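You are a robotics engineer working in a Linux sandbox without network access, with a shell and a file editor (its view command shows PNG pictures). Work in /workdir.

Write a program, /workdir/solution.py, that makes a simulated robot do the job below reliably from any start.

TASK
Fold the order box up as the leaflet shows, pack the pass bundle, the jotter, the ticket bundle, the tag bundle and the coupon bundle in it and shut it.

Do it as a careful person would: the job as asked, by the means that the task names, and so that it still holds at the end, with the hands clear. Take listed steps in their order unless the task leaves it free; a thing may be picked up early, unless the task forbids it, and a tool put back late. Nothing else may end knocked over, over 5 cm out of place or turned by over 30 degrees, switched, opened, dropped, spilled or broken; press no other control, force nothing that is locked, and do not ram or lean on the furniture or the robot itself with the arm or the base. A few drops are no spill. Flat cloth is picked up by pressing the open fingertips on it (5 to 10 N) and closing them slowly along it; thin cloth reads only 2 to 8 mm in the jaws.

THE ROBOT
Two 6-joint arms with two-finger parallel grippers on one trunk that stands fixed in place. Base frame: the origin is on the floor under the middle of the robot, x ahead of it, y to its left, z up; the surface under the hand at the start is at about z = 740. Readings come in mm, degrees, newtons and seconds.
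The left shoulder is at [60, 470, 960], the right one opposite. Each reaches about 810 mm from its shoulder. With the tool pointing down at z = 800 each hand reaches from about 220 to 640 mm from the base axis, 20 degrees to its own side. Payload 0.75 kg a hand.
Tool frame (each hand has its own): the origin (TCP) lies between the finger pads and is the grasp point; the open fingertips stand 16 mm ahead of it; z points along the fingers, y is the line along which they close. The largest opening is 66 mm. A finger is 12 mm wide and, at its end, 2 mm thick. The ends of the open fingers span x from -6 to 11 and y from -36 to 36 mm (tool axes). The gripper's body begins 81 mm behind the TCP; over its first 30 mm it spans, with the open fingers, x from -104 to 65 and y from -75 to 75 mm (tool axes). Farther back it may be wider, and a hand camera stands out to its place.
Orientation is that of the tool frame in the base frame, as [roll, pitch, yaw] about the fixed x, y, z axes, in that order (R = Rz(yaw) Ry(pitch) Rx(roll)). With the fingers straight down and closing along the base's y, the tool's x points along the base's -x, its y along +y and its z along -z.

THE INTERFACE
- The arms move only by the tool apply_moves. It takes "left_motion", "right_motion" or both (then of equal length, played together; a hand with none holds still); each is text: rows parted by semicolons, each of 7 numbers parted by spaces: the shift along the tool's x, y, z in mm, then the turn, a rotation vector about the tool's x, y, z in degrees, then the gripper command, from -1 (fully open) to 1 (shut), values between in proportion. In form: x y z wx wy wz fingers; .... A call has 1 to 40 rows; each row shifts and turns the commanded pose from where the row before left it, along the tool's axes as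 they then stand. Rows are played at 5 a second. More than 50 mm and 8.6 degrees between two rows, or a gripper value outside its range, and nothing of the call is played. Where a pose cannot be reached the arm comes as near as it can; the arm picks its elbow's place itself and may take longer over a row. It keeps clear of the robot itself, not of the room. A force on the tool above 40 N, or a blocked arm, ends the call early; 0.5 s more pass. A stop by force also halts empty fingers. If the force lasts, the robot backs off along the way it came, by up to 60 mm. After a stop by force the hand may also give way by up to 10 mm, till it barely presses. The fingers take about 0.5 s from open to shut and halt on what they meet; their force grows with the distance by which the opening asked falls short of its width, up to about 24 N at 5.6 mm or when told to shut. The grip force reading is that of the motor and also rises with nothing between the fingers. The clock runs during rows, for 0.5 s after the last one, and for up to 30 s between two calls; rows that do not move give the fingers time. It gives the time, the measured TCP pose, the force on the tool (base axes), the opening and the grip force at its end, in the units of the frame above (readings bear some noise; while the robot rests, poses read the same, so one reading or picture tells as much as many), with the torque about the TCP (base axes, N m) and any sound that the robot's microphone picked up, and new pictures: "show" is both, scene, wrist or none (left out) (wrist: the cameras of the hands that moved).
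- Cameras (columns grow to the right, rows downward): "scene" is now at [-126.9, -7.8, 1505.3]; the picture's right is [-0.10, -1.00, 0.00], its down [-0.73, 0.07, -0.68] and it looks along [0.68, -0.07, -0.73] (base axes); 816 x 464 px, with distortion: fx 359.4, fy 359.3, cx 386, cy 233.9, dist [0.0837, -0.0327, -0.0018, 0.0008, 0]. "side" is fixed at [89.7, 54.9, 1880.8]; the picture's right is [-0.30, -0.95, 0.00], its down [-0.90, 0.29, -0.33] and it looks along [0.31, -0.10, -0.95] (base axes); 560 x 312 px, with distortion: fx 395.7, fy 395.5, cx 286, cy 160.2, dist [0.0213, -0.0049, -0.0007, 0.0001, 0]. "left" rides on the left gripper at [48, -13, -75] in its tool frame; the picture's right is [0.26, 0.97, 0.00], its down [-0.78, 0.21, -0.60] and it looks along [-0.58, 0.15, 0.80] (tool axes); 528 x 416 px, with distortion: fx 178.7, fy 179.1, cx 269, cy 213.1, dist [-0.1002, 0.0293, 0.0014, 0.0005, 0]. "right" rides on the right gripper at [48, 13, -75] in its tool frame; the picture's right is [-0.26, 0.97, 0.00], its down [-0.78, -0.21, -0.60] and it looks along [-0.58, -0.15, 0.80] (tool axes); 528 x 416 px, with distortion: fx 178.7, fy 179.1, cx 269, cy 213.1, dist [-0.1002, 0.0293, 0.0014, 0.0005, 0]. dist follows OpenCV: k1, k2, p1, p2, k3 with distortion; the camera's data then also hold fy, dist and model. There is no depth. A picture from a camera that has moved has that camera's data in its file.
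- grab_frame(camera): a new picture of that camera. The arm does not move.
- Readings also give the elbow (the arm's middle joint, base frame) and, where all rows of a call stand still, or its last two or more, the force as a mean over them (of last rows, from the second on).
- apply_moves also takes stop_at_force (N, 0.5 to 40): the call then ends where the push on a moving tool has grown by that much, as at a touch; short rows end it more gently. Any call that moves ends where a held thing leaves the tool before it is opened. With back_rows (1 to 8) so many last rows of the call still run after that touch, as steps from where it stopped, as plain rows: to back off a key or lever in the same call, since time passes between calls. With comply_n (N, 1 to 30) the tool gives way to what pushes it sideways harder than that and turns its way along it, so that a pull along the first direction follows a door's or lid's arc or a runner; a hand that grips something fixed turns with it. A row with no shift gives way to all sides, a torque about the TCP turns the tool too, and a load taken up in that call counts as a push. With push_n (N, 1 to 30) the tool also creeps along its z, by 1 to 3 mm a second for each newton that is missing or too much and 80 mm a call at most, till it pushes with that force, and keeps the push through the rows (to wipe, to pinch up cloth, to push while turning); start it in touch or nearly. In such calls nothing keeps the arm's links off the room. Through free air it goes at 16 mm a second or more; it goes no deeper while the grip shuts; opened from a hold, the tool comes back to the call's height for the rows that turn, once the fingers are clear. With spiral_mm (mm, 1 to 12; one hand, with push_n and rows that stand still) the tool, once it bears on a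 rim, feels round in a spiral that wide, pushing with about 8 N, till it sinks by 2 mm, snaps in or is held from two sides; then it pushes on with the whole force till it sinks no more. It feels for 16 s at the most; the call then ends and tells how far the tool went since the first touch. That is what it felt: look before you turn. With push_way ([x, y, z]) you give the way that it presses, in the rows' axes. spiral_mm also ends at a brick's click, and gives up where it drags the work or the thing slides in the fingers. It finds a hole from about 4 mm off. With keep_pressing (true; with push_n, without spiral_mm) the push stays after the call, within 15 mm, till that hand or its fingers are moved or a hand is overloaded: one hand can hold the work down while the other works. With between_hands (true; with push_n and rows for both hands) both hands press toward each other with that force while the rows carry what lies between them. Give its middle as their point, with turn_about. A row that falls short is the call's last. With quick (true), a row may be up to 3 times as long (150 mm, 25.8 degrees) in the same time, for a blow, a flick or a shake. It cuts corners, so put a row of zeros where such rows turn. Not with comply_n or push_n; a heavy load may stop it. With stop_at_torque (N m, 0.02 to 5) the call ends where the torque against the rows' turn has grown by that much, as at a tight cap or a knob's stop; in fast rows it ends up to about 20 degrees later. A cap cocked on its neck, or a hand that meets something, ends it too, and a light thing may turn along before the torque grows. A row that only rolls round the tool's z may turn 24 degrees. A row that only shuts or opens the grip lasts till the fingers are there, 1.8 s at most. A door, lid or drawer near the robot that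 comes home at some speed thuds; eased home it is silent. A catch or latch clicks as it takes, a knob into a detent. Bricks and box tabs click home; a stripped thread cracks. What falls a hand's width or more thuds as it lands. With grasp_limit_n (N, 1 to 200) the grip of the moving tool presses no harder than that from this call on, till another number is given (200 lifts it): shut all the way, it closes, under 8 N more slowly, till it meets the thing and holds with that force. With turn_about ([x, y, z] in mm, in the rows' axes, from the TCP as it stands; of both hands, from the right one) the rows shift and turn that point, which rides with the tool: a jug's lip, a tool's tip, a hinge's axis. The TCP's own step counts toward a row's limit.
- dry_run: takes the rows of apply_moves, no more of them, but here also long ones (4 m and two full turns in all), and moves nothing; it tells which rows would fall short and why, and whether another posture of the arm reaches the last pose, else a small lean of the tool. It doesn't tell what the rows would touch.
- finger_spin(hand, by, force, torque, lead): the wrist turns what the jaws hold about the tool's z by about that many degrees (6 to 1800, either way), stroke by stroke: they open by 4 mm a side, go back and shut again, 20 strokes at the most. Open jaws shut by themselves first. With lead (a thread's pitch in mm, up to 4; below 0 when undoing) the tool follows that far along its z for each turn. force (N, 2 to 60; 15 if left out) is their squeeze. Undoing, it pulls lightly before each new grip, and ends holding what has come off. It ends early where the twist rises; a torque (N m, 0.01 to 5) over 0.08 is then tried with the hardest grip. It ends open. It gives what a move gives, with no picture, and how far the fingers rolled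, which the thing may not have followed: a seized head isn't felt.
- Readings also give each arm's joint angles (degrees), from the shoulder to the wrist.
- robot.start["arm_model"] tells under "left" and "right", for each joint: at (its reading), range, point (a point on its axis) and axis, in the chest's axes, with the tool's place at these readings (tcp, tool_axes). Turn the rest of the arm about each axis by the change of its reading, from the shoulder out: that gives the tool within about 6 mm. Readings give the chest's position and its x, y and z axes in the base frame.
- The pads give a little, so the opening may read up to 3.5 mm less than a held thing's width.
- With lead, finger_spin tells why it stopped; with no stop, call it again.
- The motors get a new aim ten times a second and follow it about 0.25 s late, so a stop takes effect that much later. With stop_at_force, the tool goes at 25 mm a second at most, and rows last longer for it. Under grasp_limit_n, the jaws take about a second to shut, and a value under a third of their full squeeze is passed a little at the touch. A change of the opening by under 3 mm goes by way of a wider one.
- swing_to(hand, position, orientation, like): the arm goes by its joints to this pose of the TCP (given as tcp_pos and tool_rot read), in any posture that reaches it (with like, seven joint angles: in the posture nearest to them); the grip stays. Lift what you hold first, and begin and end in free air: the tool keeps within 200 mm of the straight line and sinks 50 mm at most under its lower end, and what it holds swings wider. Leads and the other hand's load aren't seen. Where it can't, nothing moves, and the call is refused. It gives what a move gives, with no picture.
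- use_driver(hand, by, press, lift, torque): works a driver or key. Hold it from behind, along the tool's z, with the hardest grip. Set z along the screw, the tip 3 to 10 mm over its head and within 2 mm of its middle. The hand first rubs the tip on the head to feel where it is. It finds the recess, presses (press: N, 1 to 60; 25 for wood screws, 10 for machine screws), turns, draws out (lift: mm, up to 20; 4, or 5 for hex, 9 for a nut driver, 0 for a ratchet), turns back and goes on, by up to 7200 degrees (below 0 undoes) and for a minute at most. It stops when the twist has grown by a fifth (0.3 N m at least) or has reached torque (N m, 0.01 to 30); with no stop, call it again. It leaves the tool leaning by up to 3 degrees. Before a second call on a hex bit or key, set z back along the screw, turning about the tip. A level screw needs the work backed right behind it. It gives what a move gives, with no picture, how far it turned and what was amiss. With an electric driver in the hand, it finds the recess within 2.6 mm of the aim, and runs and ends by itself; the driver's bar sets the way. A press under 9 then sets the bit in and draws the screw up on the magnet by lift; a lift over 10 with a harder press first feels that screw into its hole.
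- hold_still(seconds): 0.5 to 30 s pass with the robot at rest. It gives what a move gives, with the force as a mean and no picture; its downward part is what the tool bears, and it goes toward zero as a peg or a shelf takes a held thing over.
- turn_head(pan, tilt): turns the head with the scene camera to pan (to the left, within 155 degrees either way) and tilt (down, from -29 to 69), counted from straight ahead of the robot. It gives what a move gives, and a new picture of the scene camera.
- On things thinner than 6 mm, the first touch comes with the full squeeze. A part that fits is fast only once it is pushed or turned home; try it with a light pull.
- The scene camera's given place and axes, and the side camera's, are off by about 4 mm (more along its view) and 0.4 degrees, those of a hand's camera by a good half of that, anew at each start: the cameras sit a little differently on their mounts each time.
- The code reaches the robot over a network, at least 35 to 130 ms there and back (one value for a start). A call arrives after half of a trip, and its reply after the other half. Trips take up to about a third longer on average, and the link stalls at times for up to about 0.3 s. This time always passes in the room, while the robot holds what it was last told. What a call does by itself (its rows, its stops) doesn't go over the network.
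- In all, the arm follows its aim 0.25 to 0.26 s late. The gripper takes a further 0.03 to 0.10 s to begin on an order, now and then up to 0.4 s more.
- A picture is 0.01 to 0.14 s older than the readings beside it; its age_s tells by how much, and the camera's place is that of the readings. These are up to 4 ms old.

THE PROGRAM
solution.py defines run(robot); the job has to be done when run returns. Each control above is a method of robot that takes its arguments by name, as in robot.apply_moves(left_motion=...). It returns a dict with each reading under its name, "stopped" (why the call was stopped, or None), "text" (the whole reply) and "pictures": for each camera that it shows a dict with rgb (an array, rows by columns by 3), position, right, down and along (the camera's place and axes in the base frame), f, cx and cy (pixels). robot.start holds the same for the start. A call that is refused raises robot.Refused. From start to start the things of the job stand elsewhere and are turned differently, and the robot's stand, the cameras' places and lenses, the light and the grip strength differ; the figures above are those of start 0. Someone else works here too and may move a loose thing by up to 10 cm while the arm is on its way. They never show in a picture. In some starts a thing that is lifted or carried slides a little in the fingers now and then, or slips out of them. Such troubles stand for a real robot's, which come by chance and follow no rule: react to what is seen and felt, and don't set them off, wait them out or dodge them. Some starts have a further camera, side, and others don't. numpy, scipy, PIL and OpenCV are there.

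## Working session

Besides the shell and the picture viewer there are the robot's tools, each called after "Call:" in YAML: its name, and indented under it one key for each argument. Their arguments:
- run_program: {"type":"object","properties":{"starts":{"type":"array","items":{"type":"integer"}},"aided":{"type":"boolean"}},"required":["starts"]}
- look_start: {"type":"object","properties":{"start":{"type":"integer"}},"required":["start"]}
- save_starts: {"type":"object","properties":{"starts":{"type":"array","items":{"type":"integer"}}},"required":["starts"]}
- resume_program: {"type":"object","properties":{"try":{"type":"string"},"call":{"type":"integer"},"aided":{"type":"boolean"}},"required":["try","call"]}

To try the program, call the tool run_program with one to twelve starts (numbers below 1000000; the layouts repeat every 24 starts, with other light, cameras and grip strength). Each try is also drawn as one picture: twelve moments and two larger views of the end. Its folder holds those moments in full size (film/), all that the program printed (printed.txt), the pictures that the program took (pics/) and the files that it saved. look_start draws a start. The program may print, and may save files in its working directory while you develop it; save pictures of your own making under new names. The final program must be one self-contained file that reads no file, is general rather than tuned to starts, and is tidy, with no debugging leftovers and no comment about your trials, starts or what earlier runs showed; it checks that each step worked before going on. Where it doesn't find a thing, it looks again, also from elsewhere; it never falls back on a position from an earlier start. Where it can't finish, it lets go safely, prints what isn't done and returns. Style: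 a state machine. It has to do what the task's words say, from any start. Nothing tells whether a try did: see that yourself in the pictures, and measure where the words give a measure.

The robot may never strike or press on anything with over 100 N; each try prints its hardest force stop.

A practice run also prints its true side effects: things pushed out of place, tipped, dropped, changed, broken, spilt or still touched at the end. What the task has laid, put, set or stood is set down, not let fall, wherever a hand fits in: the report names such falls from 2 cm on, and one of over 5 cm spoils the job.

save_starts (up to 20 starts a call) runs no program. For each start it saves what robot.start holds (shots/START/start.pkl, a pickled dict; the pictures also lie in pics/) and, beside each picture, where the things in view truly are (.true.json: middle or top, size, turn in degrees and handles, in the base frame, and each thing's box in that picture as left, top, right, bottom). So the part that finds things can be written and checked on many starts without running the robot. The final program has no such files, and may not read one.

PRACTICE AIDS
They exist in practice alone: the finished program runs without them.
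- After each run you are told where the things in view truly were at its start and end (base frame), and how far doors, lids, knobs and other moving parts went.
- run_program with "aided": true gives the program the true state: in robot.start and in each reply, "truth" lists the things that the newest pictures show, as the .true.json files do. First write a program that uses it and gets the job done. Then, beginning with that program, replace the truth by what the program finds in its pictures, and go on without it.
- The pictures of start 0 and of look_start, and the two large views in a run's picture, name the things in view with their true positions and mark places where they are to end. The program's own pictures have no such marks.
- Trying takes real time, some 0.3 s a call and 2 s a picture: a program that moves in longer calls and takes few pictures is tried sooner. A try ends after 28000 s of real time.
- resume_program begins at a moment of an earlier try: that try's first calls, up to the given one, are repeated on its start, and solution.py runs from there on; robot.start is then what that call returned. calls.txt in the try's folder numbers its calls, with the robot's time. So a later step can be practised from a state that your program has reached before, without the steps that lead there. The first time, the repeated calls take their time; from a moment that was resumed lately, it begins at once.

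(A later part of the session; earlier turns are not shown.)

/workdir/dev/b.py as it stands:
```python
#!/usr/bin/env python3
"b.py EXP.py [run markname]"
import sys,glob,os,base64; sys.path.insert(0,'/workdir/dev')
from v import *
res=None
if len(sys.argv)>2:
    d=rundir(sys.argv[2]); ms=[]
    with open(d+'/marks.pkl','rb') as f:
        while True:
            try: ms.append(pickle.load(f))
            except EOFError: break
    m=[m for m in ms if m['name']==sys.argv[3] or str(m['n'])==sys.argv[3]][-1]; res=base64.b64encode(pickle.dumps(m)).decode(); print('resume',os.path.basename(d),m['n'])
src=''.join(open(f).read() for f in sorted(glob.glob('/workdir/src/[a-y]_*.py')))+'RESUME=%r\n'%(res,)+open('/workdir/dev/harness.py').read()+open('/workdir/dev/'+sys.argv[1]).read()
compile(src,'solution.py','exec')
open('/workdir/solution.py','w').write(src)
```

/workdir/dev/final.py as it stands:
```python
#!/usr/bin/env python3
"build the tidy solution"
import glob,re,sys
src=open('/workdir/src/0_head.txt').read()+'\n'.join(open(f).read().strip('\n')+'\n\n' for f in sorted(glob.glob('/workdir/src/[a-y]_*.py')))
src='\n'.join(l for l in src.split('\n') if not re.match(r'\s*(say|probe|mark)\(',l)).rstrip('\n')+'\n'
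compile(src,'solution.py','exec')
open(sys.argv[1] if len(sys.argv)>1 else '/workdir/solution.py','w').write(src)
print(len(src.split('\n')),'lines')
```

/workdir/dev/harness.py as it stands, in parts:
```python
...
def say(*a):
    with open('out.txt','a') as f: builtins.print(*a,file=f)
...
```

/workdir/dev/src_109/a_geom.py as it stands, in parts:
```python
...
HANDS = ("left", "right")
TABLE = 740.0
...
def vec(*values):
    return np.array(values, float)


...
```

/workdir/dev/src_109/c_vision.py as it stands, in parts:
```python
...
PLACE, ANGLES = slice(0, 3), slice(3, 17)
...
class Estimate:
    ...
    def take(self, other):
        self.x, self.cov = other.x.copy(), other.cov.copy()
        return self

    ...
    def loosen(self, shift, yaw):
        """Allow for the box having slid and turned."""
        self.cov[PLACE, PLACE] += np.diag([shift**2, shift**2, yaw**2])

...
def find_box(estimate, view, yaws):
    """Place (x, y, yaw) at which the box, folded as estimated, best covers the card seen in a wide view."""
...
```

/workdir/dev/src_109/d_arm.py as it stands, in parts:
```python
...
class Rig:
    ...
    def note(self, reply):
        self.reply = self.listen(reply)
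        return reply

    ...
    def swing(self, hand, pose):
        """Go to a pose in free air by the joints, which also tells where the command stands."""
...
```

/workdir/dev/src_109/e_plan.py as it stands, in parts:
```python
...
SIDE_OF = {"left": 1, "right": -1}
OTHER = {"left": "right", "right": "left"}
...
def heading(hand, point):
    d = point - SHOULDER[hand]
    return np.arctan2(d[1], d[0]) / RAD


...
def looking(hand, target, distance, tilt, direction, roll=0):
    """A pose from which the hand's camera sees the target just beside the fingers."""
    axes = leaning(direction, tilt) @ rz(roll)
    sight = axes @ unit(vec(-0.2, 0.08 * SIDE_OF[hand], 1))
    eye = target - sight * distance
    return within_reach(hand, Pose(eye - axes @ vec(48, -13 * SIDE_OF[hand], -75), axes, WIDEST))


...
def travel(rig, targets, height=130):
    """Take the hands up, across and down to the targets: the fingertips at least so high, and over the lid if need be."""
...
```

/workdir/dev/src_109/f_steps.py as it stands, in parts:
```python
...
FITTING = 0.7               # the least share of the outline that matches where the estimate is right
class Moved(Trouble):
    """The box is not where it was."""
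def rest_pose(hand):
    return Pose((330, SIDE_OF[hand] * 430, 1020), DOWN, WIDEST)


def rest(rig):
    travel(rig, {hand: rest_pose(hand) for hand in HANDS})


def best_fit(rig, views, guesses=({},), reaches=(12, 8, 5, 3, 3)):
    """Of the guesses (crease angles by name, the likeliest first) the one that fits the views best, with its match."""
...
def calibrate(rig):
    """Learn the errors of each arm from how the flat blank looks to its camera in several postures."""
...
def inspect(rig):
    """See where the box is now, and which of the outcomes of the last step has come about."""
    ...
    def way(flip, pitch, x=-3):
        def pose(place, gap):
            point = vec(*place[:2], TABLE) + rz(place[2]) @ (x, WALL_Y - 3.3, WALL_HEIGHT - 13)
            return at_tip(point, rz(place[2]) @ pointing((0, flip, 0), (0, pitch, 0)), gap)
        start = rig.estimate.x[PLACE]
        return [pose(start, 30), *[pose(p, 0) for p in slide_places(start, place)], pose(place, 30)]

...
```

View /workdir/pics/m.png

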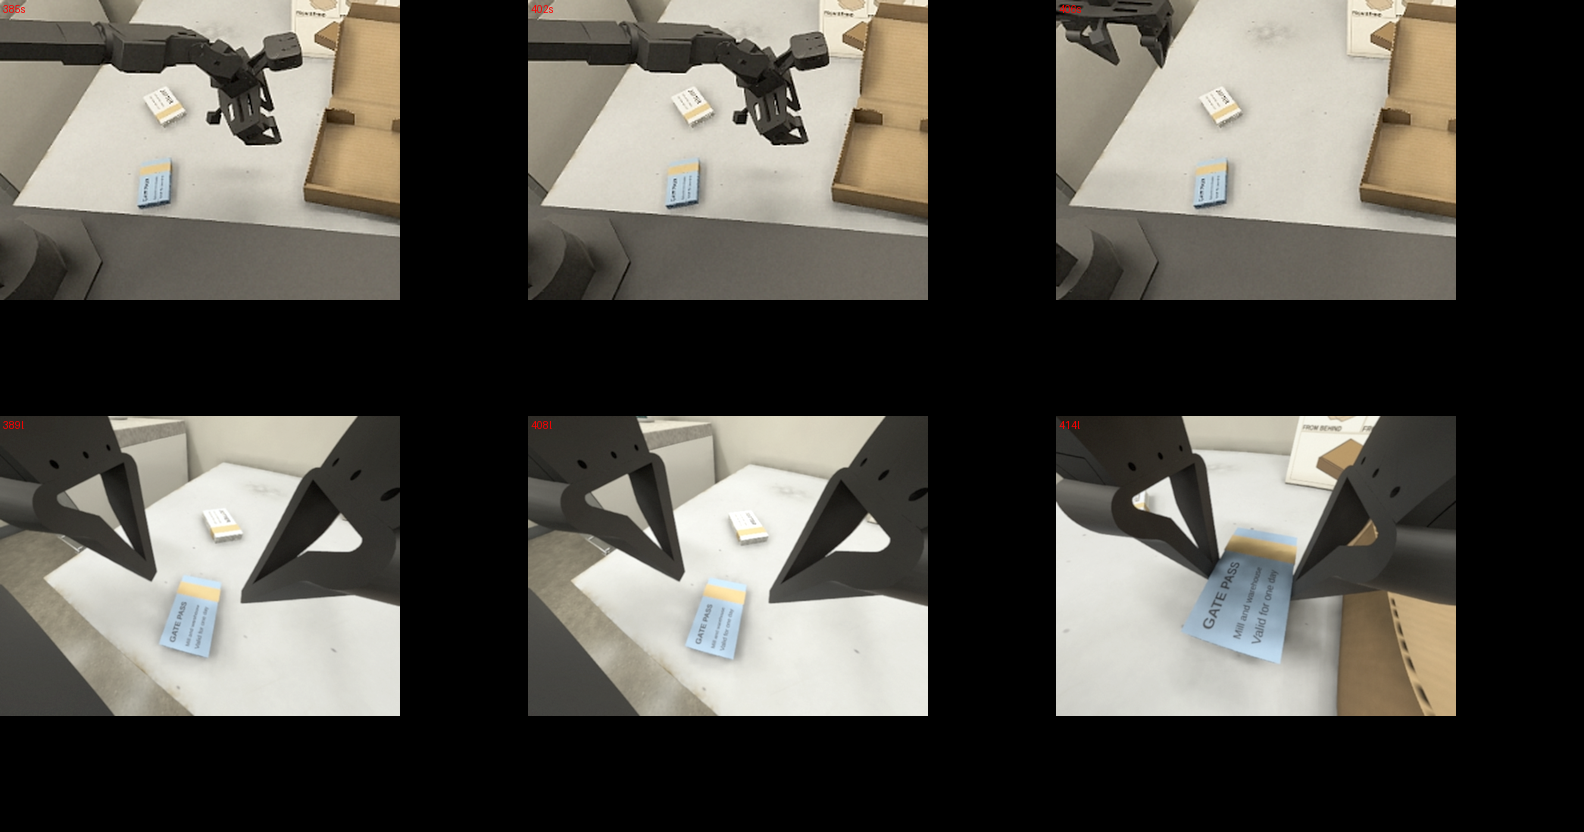

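```bash
cd /workdir && cat src/0_head.txt && cat src/c_vision*
```

```text
"""Fold the order box up, pack the five bundles in it and shut it.

A model of the box (its place and fourteen creases) is fitted to the camera pictures, together with
the errors of the arms and cameras. A state machine (Job) works through the stages: it brings the box
to where the hands can reach it, does one step, looks at the result and repeats the step if need be.
"""
# ------------------------------------------------------------------ seeing

class View:
    """One picture with its camera's data and the arms' readings."""

    def __init__(self, camera, picture, reply):
        self.camera = camera
        self.rgb = np.asarray(picture["rgb"])
        self.position = np.array(picture["position"], float)
        self.axes = np.array([picture["right"], picture["down"], picture["along"]], float).T
        self.focal = vec(picture["f"], picture.get("fy", picture["f"]))
        self.centre = vec(picture["cx"], picture["cy"])
        self.dist = picture.get("dist", [0] * 5)
        self.tools = {hand: read_pose(reply, hand) for hand in HANDS}
        self.joints = {hand: joint_angles(hand, *self.tools[hand]) for hand in HANDS}
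        self.gaps = {hand: reply[hand + "_finger_gap"] for hand in HANDS}
        smooth = cv2.GaussianBlur(self.rgb.astype(np.float32), (0, 0), 0.7)
        self.light = smooth.mean(2)
        self.warmth = (smooth[..., 0] - smooth[..., 2]) / (3 * self.light + 30)
        self.black = np.float32((self.light < 0.3 * np.percentile(self.light, 80)) & (self.warmth < 0.07))

    def project(self, pose, points):
        local = (points - pose[0]) @ pose[1]
        depth = np.maximum(local[..., 2], 1)
        x, y = local[..., 0] / depth, local[..., 1] / depth
        k1, k2, p1, p2, k3 = self.dist
        r2 = np.minimum(x * x + y * y, 5)
        scale = 1 + r2 * (k1 + r2 * (k2 + r2 * k3))
        u = x * scale + 2 * p1 * x * y + p2 * (r2 + 2 * x * x)
        v = y * scale + 2 * p2 * x * y + p1 * (r2 + 2 * y * y)
        return np.stack([u, v], -1) * self.focal + self.centre

    def shows(self, pose, points, border=4):
        pixels = self.project(pose, points)
        size = vec(*self.light.shape[::-1])
        ahead = unit(points - pose[0]) @ pose[1][:, 2] > 0.45
        return ahead & (pixels > border).all(-1) & (pixels < size - 1 - border).all(-1)


def sample(image, pixels):
    return map_coordinates(image, [pixels[..., 1], pixels[..., 0]], order=1, mode="nearest")


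def hand_spheres(gap):
    """The gripper as spheres (x, y, z, radius) in its tool frame."""
    spheres = [(0, y, -93, 24) for y in (-60, -30, 0, 30, 60)]
    spheres += [(0, 0, z, 38) for z in (-120, -155, -190)]
    spheres += [(-50, 0, -120, 24), (-84, 0, -116, 30)]
    for s in (-1, 1):
        for z in (13, 7, 0, -8, -17, -27, -38, -50, -65):
            taper = min(16 - z, 70) / 74
            spheres.append((3, s * (gap / 2 + 1 + 8 * taper), z, 5.5 + 15 * taper))
    return np.array(spheres, float)


PLACE, ANGLES = slice(0, 3), slice(3, 17)
ARM = {"left": slice(17, 26), "right": slice(26, 35)}
MOUNT = {"left": slice(35, 41), "right": slice(41, 47), "scene": slice(47, 53), "side": slice(53, 59)}
JITTER = vec(0.15, 0.15, 0.15, 0.06, 0.06, 0.06)
EDGE_NOISE, EDGE_BIAS = 0.8, 0.5


def slot(name):
    return 2 + NAMES.index(name)


class Estimate:
    """Box place, crease angles and the errors of arms and cameras, with their covariance.

    It is kept up to date by fitting the model's outline to the card's outline in pictures.
    """

    def __init__(self):
        self.x = np.zeros(59)
        self.x[:2] = 400, 40
        spread = np.zeros(59)
        spread[PLACE] = 10, 10, 3
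        spread[ANGLES] = 0.05
        for hand in HANDS:
            spread[ARM[hand]] = 1.2, 0.6, 0.6, 2.5, 2.5, 2.5, 1.5, 1.5, 1.2
            spread[MOUNT[hand]] = 1.5, 1.5, 2.5, 0.2, 0.2, 0.2
        for camera in ("scene", "side"):
            spread[MOUNT[camera]] = 3, 3, 6, 0.35, 0.35, 0.35
        self.cov = np.diag(spread**2)

    def take(self, other):
        self.x, self.cov = other.x.copy(), other.cov.copy()
        return self

    def angle(self, name):
        return self.x[slot(name)]

    def suppose(self, name, angle, spread):
        """Take a crease to be at this angle, give or take the spread."""
        i = slot(name)
        self.x[i] = angle
        self.cov[i, :] = self.cov[:, i] = 0
        self.cov[i, i] = spread**2

    def supposing(self, angles):
        """A copy in which the creases have about these angles."""
        trial = Estimate().take(self)
        for name, angle in angles.items():
            trial.suppose(name, angle, 8)
        return trial

    def settle(self):
        """Take the creases to stay as they are."""
        for name in NAMES[1:]:
            self.suppose(name, self.angle(name), 0.05)

    def loosen(self, shift, yaw):
        """Allow for the box having slid and turned."""
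        self.cov[PLACE, PLACE] += np.diag([shift**2, shift**2, yaw**2])

    def frames(self, x=None):
        x = self.x if x is None else x
        return panel_frames(x[PLACE], x[ANGLES])

    def arm(self, hand, joints, x=None):
        """Where the tool and the joints truly are at these joint readings."""
        error = (self.x if x is None else x)[ARM[hand]]
        position, axes, points, _ = chain(hand, joints + error[:6])
        return position + error[6:], axes, points + error[6:]

    def reading(self, hand, position, axes):
        """The joint readings at which the tool truly has this pose."""
        error = self.x[ARM[hand]]
        return joint_angles(hand, position - error[6:], axes) - error[:6]

    def camera(self, view, x=None, jitter=np.zeros(6)):
        x = self.x if x is None else x
        position, axes = view.position, view.axes
        if view.camera in HANDS:
            read_position, read_axes = view.tools[view.camera]
            true_position, true_axes, _ = self.arm(view.camera, view.joints[view.camera], x)
            change = true_axes @ read_axes.T
            position, axes = true_position + change @ (position - read_position), change @ axes
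        error = x[MOUNT[view.camera]] + jitter
        return position + axes @ error[:3], axes @ turn(error[3:])

    def robot_hides(self, view, eye, points, margin):
        """Which points lie behind (or in line with) a part of the robot."""
        spheres = []
        for hand in HANDS:
            position, axes, joints = self.arm(hand, view.joints[hand])
            local = hand_spheres(view.gaps[hand])
            if hand == view.camera:
                local = local[local[:, 2] > -70]
            else:
                local = np.vstack([local, (50, 0, -80, 30)])
                local[:, 3] += margin
                for a, b in (joints[1:3], joints[2:4]):
                    spheres += [(*(a + (b - a) * t), 42 + margin) for t in np.linspace(0, 1, 8)]
            spheres += list(np.c_[position + local[:, :3] @ axes.T, local[:, 3] + 1])
        spheres = np.array(spheres)
        centres = spheres[:, :3] - eye
        along = unit(points - eye) @ centres.T
        miss = (centres**2).sum(1) - along**2
        return ((along > 0) & (miss < spheres[:, 3]**2)).any(1)

    def outline(self, view, x, jitter, reach):
        """The model's edge points that this view should show against something other than card."""
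        frames = self.frames(x)
        pose = self.camera(view, x, jitter)
        axes = np.array([frames[name][0] for name in NAMES])[RIM_PANEL]
        origins = np.array([frames[name][1] for name in NAMES])[RIM_PANEL]
        carry = lambda v: np.einsum("nij,nj->ni", axes, v)
        normals, faces = carry(RIM_NORMAL), axes[:, :, 2]
        sight = unit(pose[0] - origins - carry(RIM_POINT))
        facing, edge_on = (faces * sight).sum(1), (normals * sight).sum(1)
        local = RIM_POINT - np.outer(np.sign(facing * edge_on), UP) * CARD / 2
        points = origins + carry(local)
        tangents = np.cross(faces, normals)
        outward = unit(np.cross(tangents, sight))
        outward *= np.sign((outward * normals).sum(1))[:, None]
        keep = view.shows(pose, points)
        scale = np.linalg.norm(points - pose[0], axis=1)[:, None] / view.focal[0]
        for step in (1.5, 2 + reach / 2):
            rays = unit(points + outward * (0.7 + scale * step) - pose[0])
            keep &= np.isinf(card_depth(frames, pose[0], rays))
        keep &= ~self.robot_hides(view, pose[0], points, 4 + reach / 2)
        keep &= (points[:, 0] - 180) * (pose[0][2] - 833) > (180 - pose[0][0]) * (833 - points[:, 2])
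        pixels = view.project(pose, points)
        across = unit(view.project(pose, points + tangents) - pixels)[:, ::-1] * [1, -1]
        across *= np.sign((across * (view.project(pose, points + outward) - pixels)).sum(1))[:, None]
        keep &= sample(view.black, pixels - across * 2) + sample(view.black, pixels - across * (2 + reach)) < 1.5
        return RIM_PANEL[keep], local[keep], pixels[keep], across[keep]

    @staticmethod
    def edge_offsets(view, pixels, across, reach):
        """How far out along each normal the card ends, and whether an edge was found there."""
        steps = np.arange(-reach - 1, reach + 1.01, 0.5)
        profile = sample(view.warmth, pixels[:, None] + steps[:, None] * across[:, None])
        drop = profile[:, :-4] - profile[:, 4:]
        steps = steps[2:-2]
        best = (drop * (1 - 0.4 * (steps / reach)**2)).argmax(1)
        peak = drop[np.arange(len(best)), best]
        weight = np.maximum(drop - 0.6 * peak[:, None], 0) * (abs(steps - steps[best, None]) <= 2)
        offsets = (weight * steps).sum(1) / (weight.sum(1) + 1e-9) + EDGE_BIAS
        return offsets, (peak > 0.03) & (best > 0) & (best < len(steps) - 1)

    def fit(self, views, reaches=(8, 5, 3, 3)):
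        """Fit the estimate to the views; gives the share of the outline that then matches."""
        size = len(self.x)
        total = size + 6 * len(views)
        prior = np.zeros((total, total))
        prior[:size, :size] = np.linalg.inv(self.cov)
        prior[size:, size:] = np.diag(np.tile(JITTER, len(views))**-2.0)
        mean = np.r_[self.x, np.zeros(total - size)]
        state = mean.copy()
        for reach in reaches:
            terms = [self.linearise(view, state, size + 6 * k, reach) for k, view in enumerate(views)]
            slopes, offsets, found = (np.concatenate(part) for part in zip(*terms))
            step = np.zeros(total)
            for width in (reach, reach / 2, reach / 4, max(reach / 6, 0.6)):
                misses = offsets - slopes @ step
                weights = found / (1 + (misses / width)**2)**2 / EDGE_NOISE**2
                information = prior + slopes.T @ (slopes * weights[:, None])
                step = np.linalg.solve(information, slopes.T @ (weights * offsets) + prior @ (mean - state))
            state += step
            self.x = state[:size].copy()
        self.cov = np.linalg.inv(information)[:size, :size]
        self.hits = np.sum(found & (abs(misses) < 1.5))
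        self.misses = len(found) - self.hits
        return self.hits / (len(found) + 1)

    def linearise(self, view, state, first, reach):
        """Edge offsets in one view and their slopes by the state."""
        size, own = len(self.x), slice(first, first + 6)
        panel, local, pixels, across = self.outline(view, state[:size], state[own], reach)

        def placed(s):
            frames = self.frames(s)
            axes = np.array([frames[name][0] for name in NAMES])[panel]
            return np.array([frames[name][1] for name in NAMES])[panel] + np.einsum("nij,nj->ni", axes, local)

        points, pose = placed(state), self.camera(view, state, state[own])
        parts = [PLACE, ANGLES, MOUNT[view.camera], own, ARM.get(view.camera, slice(0, 0))]
        slopes = np.zeros((len(panel), len(state)))
        for i in np.r_[tuple(parts)]:
            nudged = state.copy()
            nudged[i] += 0.01
            if i < ANGLES.stop:
                moved = view.project(pose, placed(nudged))
            else:
                moved = view.project(self.camera(view, nudged, nudged[own]), points)
            slopes[:, i] = ((moved - pixels) * across).sum(1) / 0.01
        return (slopes, *self.edge_offsets(view, pixels, across, reach))


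def top_view(estimate, view, height, xs, ys):
    """The picture redrawn on a level plane (rows along x), and where the plane is seen."""
    points = np.stack([*np.meshgrid(xs, ys, indexing="ij"), np.full((len(xs), len(ys)), height)], -1)
    pose = estimate.camera(view)
    pixels = view.project(pose, points).astype(np.float32)
    seen = view.shows(pose, points, 1)
    seen &= ~estimate.robot_hides(view, pose[0], points.reshape(-1, 3), 8).reshape(seen.shape)
    seen &= (points[..., 0] - 180) * (pose[0][2] - 833) > (180 - pose[0][0]) * (833 - height)
    return cv2.remap(view.rgb, pixels[..., 0], pixels[..., 1], cv2.INTER_LINEAR).astype(np.float32), seen


def find_box(estimate, view, yaws):
    """Place (x, y, yaw) at which the box, folded as estimated, best covers the card seen in a wide view."""
    cell = 5.0
    xs, ys = np.arange(-200, 1100, cell), np.arange(-750, 750, cell)
    rgb, seen = top_view(estimate, view, TABLE, xs, ys)
    warmth = (rgb[..., 0] - rgb[..., 2]) / (rgb.sum(2) + 30)
    middle = seen & (abs(xs - 430) < 200)[:, None] & (abs(ys) < 450)
    table, card = np.percentile(warmth[middle], (25, 90))
    vote = np.float32((np.clip((warmth - table) / (card - table), 0, 1) * 2 - 1) * seen)
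    eye, centre = estimate.camera(view)[0], estimate.x[:2]
    best = (-1, None)
    for yaw in yaws:
        inside = np.zeros((161, 161), np.uint8)
        for name, (axes, origin) in panel_frames((*centre, yaw), estimate.x[ANGLES]).items():
            rays = origin + PANELS[name].corners @ axes[:, :2].T - eye
            shadow = eye[:2] + rays[:, :2] * (TABLE - eye[2]) / rays[:, 2:]
            cv2.fillConvexPoly(inside, np.int32(((shadow - centre) / cell + 80)[:, ::-1] * 16), 1, shift=4)
        shape = np.float32(2.0 * inside - cv2.dilate(inside, np.ones((9, 9), np.uint8)))
        scores = cv2.matchTemplate(vote, shape, cv2.TM_CCORR)
        i, j = np.unravel_index(scores.argmax(), scores.shape)
        score = scores[i, j] / abs(shape).sum()
        if score > best[0]:
            best = score, vec(xs[i + 80], ys[j + 80], wrap(yaw))
    return best[1]
```

```bash
cd /workdir && python3 - <<'E'
import glob
def sub(f,a,b):
    f=glob.glob('src/'+f+'*')[0]; s=open(f).read(); assert s.count(a)==1,(f,a,s.count(a)); open(f,'w').write(s.replace(a,b))
sub('f_steps','''def search_box(rig, guesses=({},)):
    """Find the box anew from the head, with the hands out of the way."""
    rest(rig)
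    view = rig.view("scene")
    rig.estimate.x[PLACE] = find_box(rig.estimate, view, rig.estimate.x[2] + np.arange(-180, 180, 4))
    rig.estimate.loosen(10, 3)
    match, trial = best_fit(rig, [view], guesses, (8, 5, 3, 3))
    if match < FITTING:
        raise Moved("the box is not to be seen as it should be")
    rig.estimate.take(trial)
''','''def table_views(rig):
    """One view of the table after another: from the head and the side camera, from the head turned, from each hand."""
    rest(rig)
    yield from (rig.view(camera) for camera in ("scene", "side") if camera in rig.robot.start["pictures"])
    for pan in (-25, 25, 0):
        rig.note(rig.robot.turn_head(pan=pan, tilt=47))
        yield rig.view("scene")
    for hand in HANDS:
        target = vec(400, 60 * SIDE_OF[hand], TABLE)
        travel(rig, {hand: looking(hand, target, 400, 25, heading(hand, target)), OTHER[hand]: rest_pose(OTHER[hand])})
        yield rig.view(hand)


def search_box(rig, guesses=({},)):
    """Find the box anew, from wherever it can be seen."""
    rig.estimate.loosen(10, 3)
    last = rig.estimate.x[PLACE].copy()
    for view in table_views(rig):
        rig.estimate.x[PLACE] = find_box(rig.estimate, view, last[2] + np.arange(-180, 180, 4))
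        match, trial = best_fit(rig, [view], guesses, (8, 5, 3, 3))
        if match > FITTING:
            rig.estimate.take(trial)
            return
        rig.estimate.x[PLACE] = last
    raise Moved("the box is not to be seen as it should be")
''')
E
cat > dev/e90.py <<'E'
def experiment(g,st):
    if not st:
        for hand in HANDS: g.swing(hand, rest_pose(hand))
    g.estimate.loosen(10,3); last=g.estimate.x[PLACE].copy()
    for view in table_views(g):
        g.estimate.x[PLACE]=find_box(g.estimate, view, last[2]+np.arange(-180,180,4))
        say(view.camera, g.estimate.x[PLACE], g.reply["head pan, tilt"])
        best_fit(g,[view],({},),(8,5,3,3))
        g.estimate.x[PLACE]=last
    search_box(g); calibrate(g); inspect(g); rest(g)
E
cat dev/harness.py | head -70; python3 dev/b.py e90.py
```

```text
import builtins, pickle, base64, traceback
np.set_printoptions(precision=1,suppress=True,linewidth=200)
def say(*a):
    with open('out.txt','a') as f: builtins.print(*a,file=f)
VERBOSE=False
SHORT={'front':'F','top':'T','inner':'I','back':'B','lid':'L','flap':'P',('side',-1):'Sn',('side',1):'Sf',('wing',-1):'Wn',('wing',1):'Wf',('ear',-1,1):'Enf',('ear',1,1):'Eff',('ear',-1,-1):'Enb',('ear',1,-1):'Efb'}
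TSHORT={'front wall':'F','wall top':'T','inner wall':'I','back wall':'B','lid':'L','lid flap':'P','right side':'Sn','left side':'Sf','right lid wing':'Wn','left lid wing':'Wf','right front ear':'Enf','left front ear':'Eff','right back ear':'Enb','left back ear':'Efb'}
def describe(E): return '(%.0f %.0f %.1f) '%tuple(E.x[:3])+' '.join('%s%.0f'%(k,E.angle(n)) for n,k in SHORT.items() if abs(E.angle(n))>1.5)
def true_state(g,only=None):
    th=g.robot.truth; b=th.get('order box')
    if not th: return ''
    if b and 'order box lid' in th and 'order box back wall' not in th:
        l=th['order box lid']; c=(np.array(l['centre'])-b['centre'])@rz(b['yaw']+180); Bs=np.arange(-5,100,0.5)
        miss=np.hypot(-91.5-51.1*np.cos(Bs*RAD)-86.5*np.cos((Bs+l['now'])*RAD)-c[1],0.5+51.1*np.sin(Bs*RAD)+86.5*np.sin((Bs+l['now'])*RAD)-c[2])
        th=dict(th); th['order box back wall']={'now':Bs[miss.argmin()]}
    return '|| '+(('(%.0f %.0f %.0f%s) '%(*b['centre'][:2],wrap(b['yaw']+180),' tilt%d'%b['tilt'] if b['tilt'] else '')) if b else '')+' '.join('%s%.0f'%(k,th['order box '+n]['now']) for n,k in TSHORT.items() if 'order box '+n in th and abs(th['order box '+n]['now'])>1.5)
class Logged:
    def __init__(s,robot): s.r=robot; s.start=robot.start; s.Refused=robot.Refused; s.n=0; s.rig=None; s.last=robot.start; s.truth={}
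    def __getattr__(s,name):
        fn=getattr(s.r,name)
        def call(**kw):
            r=fn(**kw); s.n+=1
            if 'left_tcp_pos' in r: s.last=r
            d={k:v for k,v in {**s.last,**r}.items() if k!='pictures'}; d['n']=s.n; d['cams']={}; d['call']=name
            for c,p in (r.get('pictures') or {}).items():
                cv2.imwrite('c%03d_%s.png'%(s.n,c),p['rgb'][...,::-1]); d['cams'][c]={k:v for k,v in p.items() if k!='rgb'}
            g=s.rig; d['x']=g.estimate.x.copy(); d['outcomes']=g.outcomes
            if d['cams']: d['cov']=g.estimate.cov.astype(np.float32)
            d['goal']={h:a.goal and vars(a.goal) for h,a in g.arms.items()}; d['cmd']={h:a.command for h,a in g.arms.items()}
            with open('log.pkl','ab') as f: pickle.dump(d,f)
            extra=[l[:200] for l in r['text'].split('\n') if not l.startswith(('stops so far','t:','left_','right_','chest','head','left joints','right joints','stopped'))]
            if name!='grab_frame' and (VERBOSE or r['stopped'] or extra):
              for h in HANDS:
                if h+'_motion' in kw or kw.get('hand')==h:
                    p,R,_=g.estimate.arm(h,joint_angles(h,*read_pose(r,h))); go=g.arms[h].goal; B=rz(g.estimate.x[2]); o=vec(*g.estimate.x[:2],TABLE)
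                    if go: say(s.n,'t%.0f'%r['t'],h[0],'tip',(p+R@tip_offset(0,0)-o)@B,'err',(p-go.position)@B,'%.1f'%np.linalg.norm(rotvec(R@go.axes.T)),'F',np.array(r[h+'_wrist_force'])@B,'gap',r[h+'_finger_gap'],r[h+'_grip_force'],(r['stopped'] or '')[:70],extra or '')
            if r.get('pictures') and 'truth' in r:
                t=r['truth']; th={x['name']:x for x in (t['things'] if isinstance(t,dict) else t)}; s.truth.update(th); b=th.get('order box')
            return r
        return call
def mark(g,name,memo=None):
    st=dict(n=g.robot.n,name=name,x=g.estimate.x,cov=g.estimate.cov,memo=memo,packed=list(g.packed),focus=g.focus,peaks=g.peaks,clicks=g.clicks,bundles={n:vars(b) for n,b in g.bundles.items()},reply={k:v for k,v in g.reply.items() if k!='pictures'},arms={h:dict(goal=a.goal and vars(a.goal),command=a.command,strain=a.strain,drag=a.drag) for h,a in g.arms.items()})
    with open('marks.pkl','ab') as f: pickle.dump(st,f)
    say('== MARK',name,'call',g.robot.n,'t',g.reply['t'],describe(g.estimate),true_state(g))
def restore(g):
    st=pickle.loads(base64.b64decode(RESUME)); g.robot.n=st['n']; g.estimate.x=st['x']; g.estimate.cov=st['cov']; g.reply=g.robot.last=st['reply']
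    for h,a in st['arms'].items():
        vars(g.arms[h]).update(a); g.arms[h].goal=a['goal'] and Pose(**a['goal'])
    for n,b in st.get('bundles',{}).items(): g.bundles[n]=Bundle(n,b['place'],b['floor'])
    g.packed=st.get('packed',[]); g.focus=st.get('focus',0); g.peaks=st.get('peaks',{}); g.clicks=st.get('clicks',0)
    for a in g.arms.values(): a.adrift=False
    return st
def run(robot):
    L=Logged(robot); g=Rig(L); L.rig=g
    st=restore(g) if RESUME else None
    try: experiment(g,st)
    except Exception: say(traceback.format_exc()[-900:])
def clearance(pl,pr):
    S=[]
    for p in (pl,pr):
        l=np.vstack([hand_spheres(p.gap),(50,0,-80,26)]); S.append(np.c_[p.position+l[:,:3]@p.axes.T,l[:,3]])
    return (np.linalg.norm(S[0][:,None,:3]-S[1][None,:,:3],axis=2)-S[0][:,3:]-S[1][:,3]).min()
def probe(g,cams=('scene','left','right'),tag=''):
    if 'truth' not in g.robot.start: return
    g.robot.truth.clear()
    for c in cams: g.view(c)
    say('   PROBE',tag,g.robot.n,true_state(g))
def errs(g,name,place):
    t=g.robot.truth.get(name)
    if not t: return ''
```

Call:
run_program:
  starts: [0,126]
  aided: true

```text
start 0: the program ran to its end; ended at 79 s after 56 calls; force stops 0; side effects: none; picture: runs/110_start0/film.png
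truly, at the start (base frame, mm): order box middle [429.0, -9.0, 741.0], turned -164.0 degrees; pass bundle middle [344.0, 384.0, 748.0], turned 69.0 degrees; order box inside top [430.0, -11.0, 743.0], turned -164.0 degrees; jotter middle [547.0, 389.0, 748.0], turned 61.0 degrees; ticket bundle middle [256.0, -279.0, 748.0], turned 95.0 degrees; tag bundle middle [353.0, -396.0, 748.0], turned -115.0 degrees; coupon bundle middle [571.0, -435.0, 748.0], turned -55.0 degrees; order box front wall middle [397.0, 103.0, 741.0], turned to -0.0 degrees (shut 90.0, open 0.0); order box right front ear middle [279.0, 70.0, 741.0], turned to -0.0 degrees (shut 90.0, open 0.0); order box wall top middle [389.0, 131.0, 741.0], turned to -0.0 degrees (shut 90.0, open 0.0); order box inner wall middle [381.0, 158.0, 741.0], turned to -0.0 degrees (shut 90.0, open 0.0); order box right side middle [312.0, -43.0, 741.0], turned to 0.0 degrees (shut 90.0, open 0.0); order box left front ear middle [514.0, 137.0, 741.0], turned to -0.0 degrees (shut 90.0, open 0.0); order box right lid wing middle [386.0, -264.0, 741.0], turned to 0.0 degrees (shut 90.0, open 0.0); order box lid middle [493.0, -230.0, 741.0], turned to 0.0 degrees (shut 90.0, open 0.0); order box lid flap middle [522.0, -333.0, 741.0], turned to 0.0 degrees (shut 90.0, open 0.0)
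truly, at the end (base frame, mm): order box middle [429.0, -9.0, 741.0], turned -164.0 degrees; pass bundle middle [344.0, 384.0, 748.0], turned 69.0 degrees; order box inside top [430.0, -11.0, 743.0], turned -164.0 degrees; jotter middle [547.0, 389.0, 748.0], turned 61.0 degrees; ticket bundle middle [256.0, -279.0, 748.0], turned 95.0 degrees; tag bundle middle [353.0, -396.0, 748.0], turned -115.0 degrees; coupon bundle middle [571.0, -435.0, 748.0], turned -55.0 degrees; order box right lid wing middle [386.0, -264.0, 741.0], turned to 0.0 degrees (shut 90.0, open 0.0); order box lid flap middle [522.0, -333.0, 741.0], turned to 0.0 degrees (shut 90.0, open 0.0); order box lid middle [493.0, -230.0, 741.0], turned to 0.0 degrees (shut 90.0, open 0.0); order box inner wall middle [381.0, 158.0, 741.0], turned to -0.0 degrees (shut 90.0, open 0.0); order box right back ear middle [344.0, -155.0, 741.0], turned to 0.0 degrees (shut 90.0, open 0.0); order box wall top middle [389.0, 131.0, 741.0], turned to -0.0 degrees (shut 90.0, open 0.0); order box front wall middle [397.0, 103.0, 741.0], turned to -0.0 degrees (shut 90.0, open 0.0); order box back wall middle [462.0, -122.0, 741.0], turned to -0.0 degrees (shut 90.0, open 0.0); order box left front ear middle [514.0, 137.0, 741.0], turned to -0.0 degrees (shut 90.0, open 0.0)
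truly, parts that move: order box front wall turns from 90 (shut) to 0 (open) degrees: -0 at the start, -0 to -0 on the way, -0 at the end; order box right front ear turns from 90 (shut) to 0 (open) degrees: -0 at the start, -0 to -0 on the way, -0 at the end; order box wall top turns from 90 (shut) to 0 (open) degrees: -0 at the start, -0 to -0 on the way, -0 at the end; order box inner wall turns from 90 (shut) to 0 (open) degrees: -0 at the start, -0 to -0 on the way, -0 at the end; order box right side turns from 90 (shut) to 0 (open) degrees: 0 at the start, 0 to 0 on the way, 0 at the end; order box left front ear turns from 90 (shut) to 0 (open) degrees: -0 at the start, -0 to -0 on the way, -0 at the end; order box right lid wing turns from 90 (shut) to 0 (open) degrees: 0 at the start, 0 to 0 on the way, 0 at the end; order box lid turns from 90 (shut) to 0 (open) degrees: 0 at the start, 0 to 0 on the way, 0 at the end

start 126: the program ran to its end; ended at 80 s after 56 calls; force stops 0; side effects: none; picture: runs/110_start126/film.png
truly, at the start (base frame, mm): order box middle [417.0, 192.0, 741.0], turned 154.0 degrees; pass bundle middle [350.0, 456.0, 748.0], turned 51.0 degrees; order box inside top [417.0, 190.0, 743.0], turned 154.0 degrees; jotter middle [517.0, 429.0, 748.0], turned 168.0 degrees; ticket bundle middle [469.0, -415.0, 748.0], turned -30.0 degrees; tag bundle middle [267.0, -333.0, 748.0], turned -48.0 degrees; coupon bundle middle [407.0, -212.0, 748.0], turned 78.0 degrees; order box lid middle [315.0, -13.0, 741.0], turned to 0.0 degrees (shut 90.0, open 0.0); order box left lid wing middle [414.0, -66.0, 741.0], turned to 0.0 degrees (shut 90.0, open 0.0); order box lid flap middle [267.0, -110.0, 741.0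], turned to 0.0 degrees (shut 90.0, open 0.0); order box back wall middle [365.0, 87.0, 741.0], turned to -0.0 degrees (shut 90.0, open 0.0); order box left back ear middle [475.0, 33.0, 741.0], turned to 0.0 degrees (shut 90.0, open 0.0); order box right lid wing middle [214.0, 33.0, 741.0], turned to 0.0 degrees (shut 90.0, open 0.0); order box right side middle [308.0, 246.0, 741.0], turned to 0.0 degrees (shut 90.0, open 0.0); order box right back ear middle [256.0, 142.0, 741.0], turned to 0.0 degrees (shut 90.0, open 0.0); order box right front ear middle [360.0, 351.0, 741.0], turned to -0.0 degrees (shut 90.0, open 0.0)
truly, at the end (base frame, mm): order box middle [417.0, 192.0, 741.0], turned 154.0 degrees; pass bundle middle [350.0, 456.0, 748.0], turned 51.0 degrees; order box inside top [417.0, 190.0, 743.0], turned 154.0 degrees; jotter middle [517.0, 429.0, 748.0], turned 168.0 degrees; ticket bundle middle [469.0, -415.0, 748.0], turned -30.0 degrees; tag bundle middle [267.0, -333.0, 748.0], turned -48.0 degrees; coupon bundle middle [407.0, -212.0, 748.0], turned 78.0 degrees; order box right front ear middle [360.0, 351.0, 741.0], turned to -0.0 degrees (shut 90.0, open 0.0); order box inner wall middle [495.0, 348.0, 741.0], turned to -0.0 degrees (shut 90.0, open 0.0); order box wall top middle [483.0, 323.0, 741.0], turned to -0.0 degrees (shut 90.0, open 0.0); order box right side middle [308.0, 246.0, 741.0], turned to 0.0 degrees (shut 90.0, open 0.0); order box front wall middle [470.0, 297.0, 741.0], turned to -0.0 degrees (shut 90.0, open 0.0); order box right back ear middle [256.0, 142.0, 741.0], turned to 0.0 degrees (shut 90.0, open 0.0); order box left front ear middle [579.0, 243.0, 741.0], turned to -0.0 degrees (shut 90.0, open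 0.0); order box lid flap middle [267.0, -110.0, 741.0], turned to 0.0 degrees (shut 90.0, open 0.0); order box back wall middle [365.0, 87.0, 741.0], turned to -0.0 degrees (shut 90.0, open 0.0)
truly, parts that move: order box lid turns from 90 (shut) to 0 (open) degrees: 0 at the start, 0 to 0 on the way, 0 at the end; order box left lid wing turns from 90 (shut) to 0 (open) degrees: 0 at the start, 0 to 0 on the way, 0 at the end; order box lid flap turns from 90 (shut) to 0 (open) degrees: 0 at the start, 0 to 0 on the way, 0 at the end; order box back wall turns from 90 (shut) to 0 (open) degrees: -0 at the start, -0 to -0 on the way, -0 at the end; order box left back ear turns from 90 (shut) to 0 (open) degrees: 0 at the start, 0 to 0 on the way, 0 at the end; order box right lid wing turns from 90 (shut) to 0 (open) degrees: 0 at the start, 0 to 0 on the way, 0 at the end; order box right side turns from 90 (shut) to 0 (open) degrees: 0 at the start, 0 to 0 on the way, 0 at the end; order box right back ear turns from 90 (shut) to 0 (open) degrees: 0 at the start, 0 to 0 on the way, 0 at the end
```

```bash
cd /workdir && cut -c1-150 runs/110_*/out.txt
```

```text
scene [425.  -5.  16.] [-5.6, 47.0]
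  fit [99.6] [264] (423 -8 16.2)  || (429 -9 16) 
side [430.  -5.  16.] [-5.6, 47.0]
  fit [99.2] [259] (427 -6 16.2)  || (429 -9 16) 
scene [425.  -5.  16.] [-25.1, 47.0]
  fit [99.6] [264] (424 -7 16.1)  || (429 -9 16) 
scene [425. -10.  16.] [25.0, 47.0]
  fit [99.6] [264] (424 -10 16.2)  || (429 -9 16) 
scene [425. -10.  16.] [0.1, 47.0]
  fit [99.6] [264] (424 -8 16.1)  || (429 -9 16) 
left [400.   0.  16.] [0.1, 47.0]
  fit [90.7] [156] (423 -11 13.1)  || (429 -9 16) 
right [425. -40.  16.] [0.1, 47.0]
  fit [98.8] [239] (445 -13 13.1)  || (429 -9 16) 
  fit [99.6] [264] (424 -8 16.1)  || (429 -9 16) 
  fit [92.1] [148] (427 -8 16.1)  || (429 -9 16) 
  fit [95.4] [151] (431 -10 15.9)  || (429 -9 16) 
  fit [87.] [58] (432 -9 15.9)  || (429 -9 16) 
  fit [87.1] [83] (433 -7 15.8)  || (429 -9 16) 
  fit [99.4] [164] (433 -7 15.7)  || (429 -9 16) 
  confirm 1.00 [0.6 0.6 0. ]
  fit [98.1] [203] (436 -4 15.9)  || (429 -9 16) 
  fit [96.5] [104] (436 -4 15.9)  || (429 -9 16) 
  fit [97.3] [136] (436 -5 16.0)  || (429 -9 16) 
  fit [95.5] [155] (436 -5 16.0)  || (429 -9 16) 
  fit [94.3] [133] (436 -5 16.0)  || (429 -9 16) 
  confirm 1.00 [0.5 0.3 0. ]
  fit [98.1] [538] (436 -5 16.0)  || (429 -9 16) 
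scene [425. 185. -24.] [9.5, 52.0]
  fit [99.5] [221] (423 189 -26.0)  || (417 192 -26) 
side [420. 190. -28.] [9.5, 52.0]
  fit [91.7] [173] (418 192 -26.3)  || (417 192 -26) 
scene [415. 180. -24.] [-25.0, 47.0]
  fit [99.5] [219] (419 188 -26.1)  || (417 192 -26) 
scene [430. 190. -24.] [25.1, 47.0]
  fit [99.1] [220] (426 192 -26.1)  || (417 192 -26) 
scene [425. 185. -24.] [0.1, 47.0]
  fit [99.5] [221] (423 188 -26.1)  || (417 192 -26) 
left [430. 185. -28.] [0.1, 47.0]
  fit [88.7] [137] (415 190 -26.4)  || (417 192 -26) 
right [420. 195. -28.] [0.1, 47.0]
  fit [97.5] [184] (418 189 -27.2)  || (417 192 -26) 
  fit [99.5] [221] (423 188 -26.1)  || (417 192 -26) 
  fit [98.6] [144] (419 190 -26.0)  || (417 192 -26) 
  fit [92.4] [134] (417 191 -25.9)  || (417 192 -26) 
  fit [93.6] [78] (417 192 -25.9)  || (417 192 -26) 
  fit [99.] [103] (418 192 -25.9)  || (417 192 -26) 
  fit [90.4] [136] (417 194 -25.9)  || (417 192 -26) 
  confirm 1.00 [0.2 0.1 0. ]
  fit [98.2] [162] (416 192 -26.1)  || (417 192 -26) 
  fit [93.8] [132] (416 192 -26.1)  || (417 192 -26) 
  fit [90.6] [124] (416 192 -26.2)  || (417 192 -26) 
  fit [99.4] [154] (415 191 -26.4)  || (417 192 -26) 
  fit [98.] [143] (415 192 -26.4)  || (417 192 -26) 
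  confirm 1.00 [0.4 0.2 0.1]
  fit [97.] [494] (415 192 -26.4)  || (417 192 -26) 
```

```bash
cd /workdir && python3 dev/final.py; python3 dev/lint.py solution.py; grep -n -E "say\(|probe|mark\(" solution.py | head -20; wc -l solution.py; cp solution.py dev/final_111.py; diff dev/final_109.py solution.py
```

```text
2124 lines
unused globals []
method? Job survey
method? Job decide
method? Job slide
method? Job work
method? Job inspect
method? Job recover
method? Job finish
method? Job give_up
unused attrs set()
longest line 130 over 125: 6
2123 solution.py
982,983c982,983
< def search_box(rig, guesses=({},)):
<     """Find the box anew from the head, with the hands out of the way."""
---
> def table_views(rig):
>     """One view of the table after another: from the head and the side camera, from the head turned, from each hand."""
985,986c985,996
<     view = rig.view("scene")
<     rig.estimate.x[PLACE] = find_box(rig.estimate, view, rig.estimate.x[2] + np.arange(-180, 180, 4))
---
>     yield from (rig.view(camera) for camera in ("scene", "side") if camera in rig.robot.start["pictures"])
>     for pan in (-25, 25, 0):
>         rig.note(rig.robot.turn_head(pan=pan, tilt=47))
>         yield rig.view("scene")
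>     for hand in HANDS:
>         target = vec(400, 60 * SIDE_OF[hand], TABLE)
>         travel(rig, {hand: looking(hand, target, 400, 25, heading(hand, target)), OTHER[hand]: rest_pose(OTHER[hand])})
>         yield rig.view(hand)
> 
> 
> def search_box(rig, guesses=({},)):
>     """Find the box anew, from wherever it can be seen."""
988,991c998,1006
<     match, trial = best_fit(rig, [view], guesses, (8, 5, 3, 3))
<     if match < FITTING:
<         raise Moved("the box is not to be seen as it should be")
<     rig.estimate.take(trial)
---
>     last = rig.estimate.x[PLACE].copy()
>     for view in table_views(rig):
>         rig.estimate.x[PLACE] = find_box(rig.estimate, view, last[2] + np.arange(-180, 180, 4))
>         match, trial = best_fit(rig, [view], guesses, (8, 5, 3, 3))
>         if match > FITTING:
>             rig.estimate.take(trial)
>             return
>         rig.estimate.x[PLACE] = last
>     raise Moved("the box is not to be seen as it should be")
```

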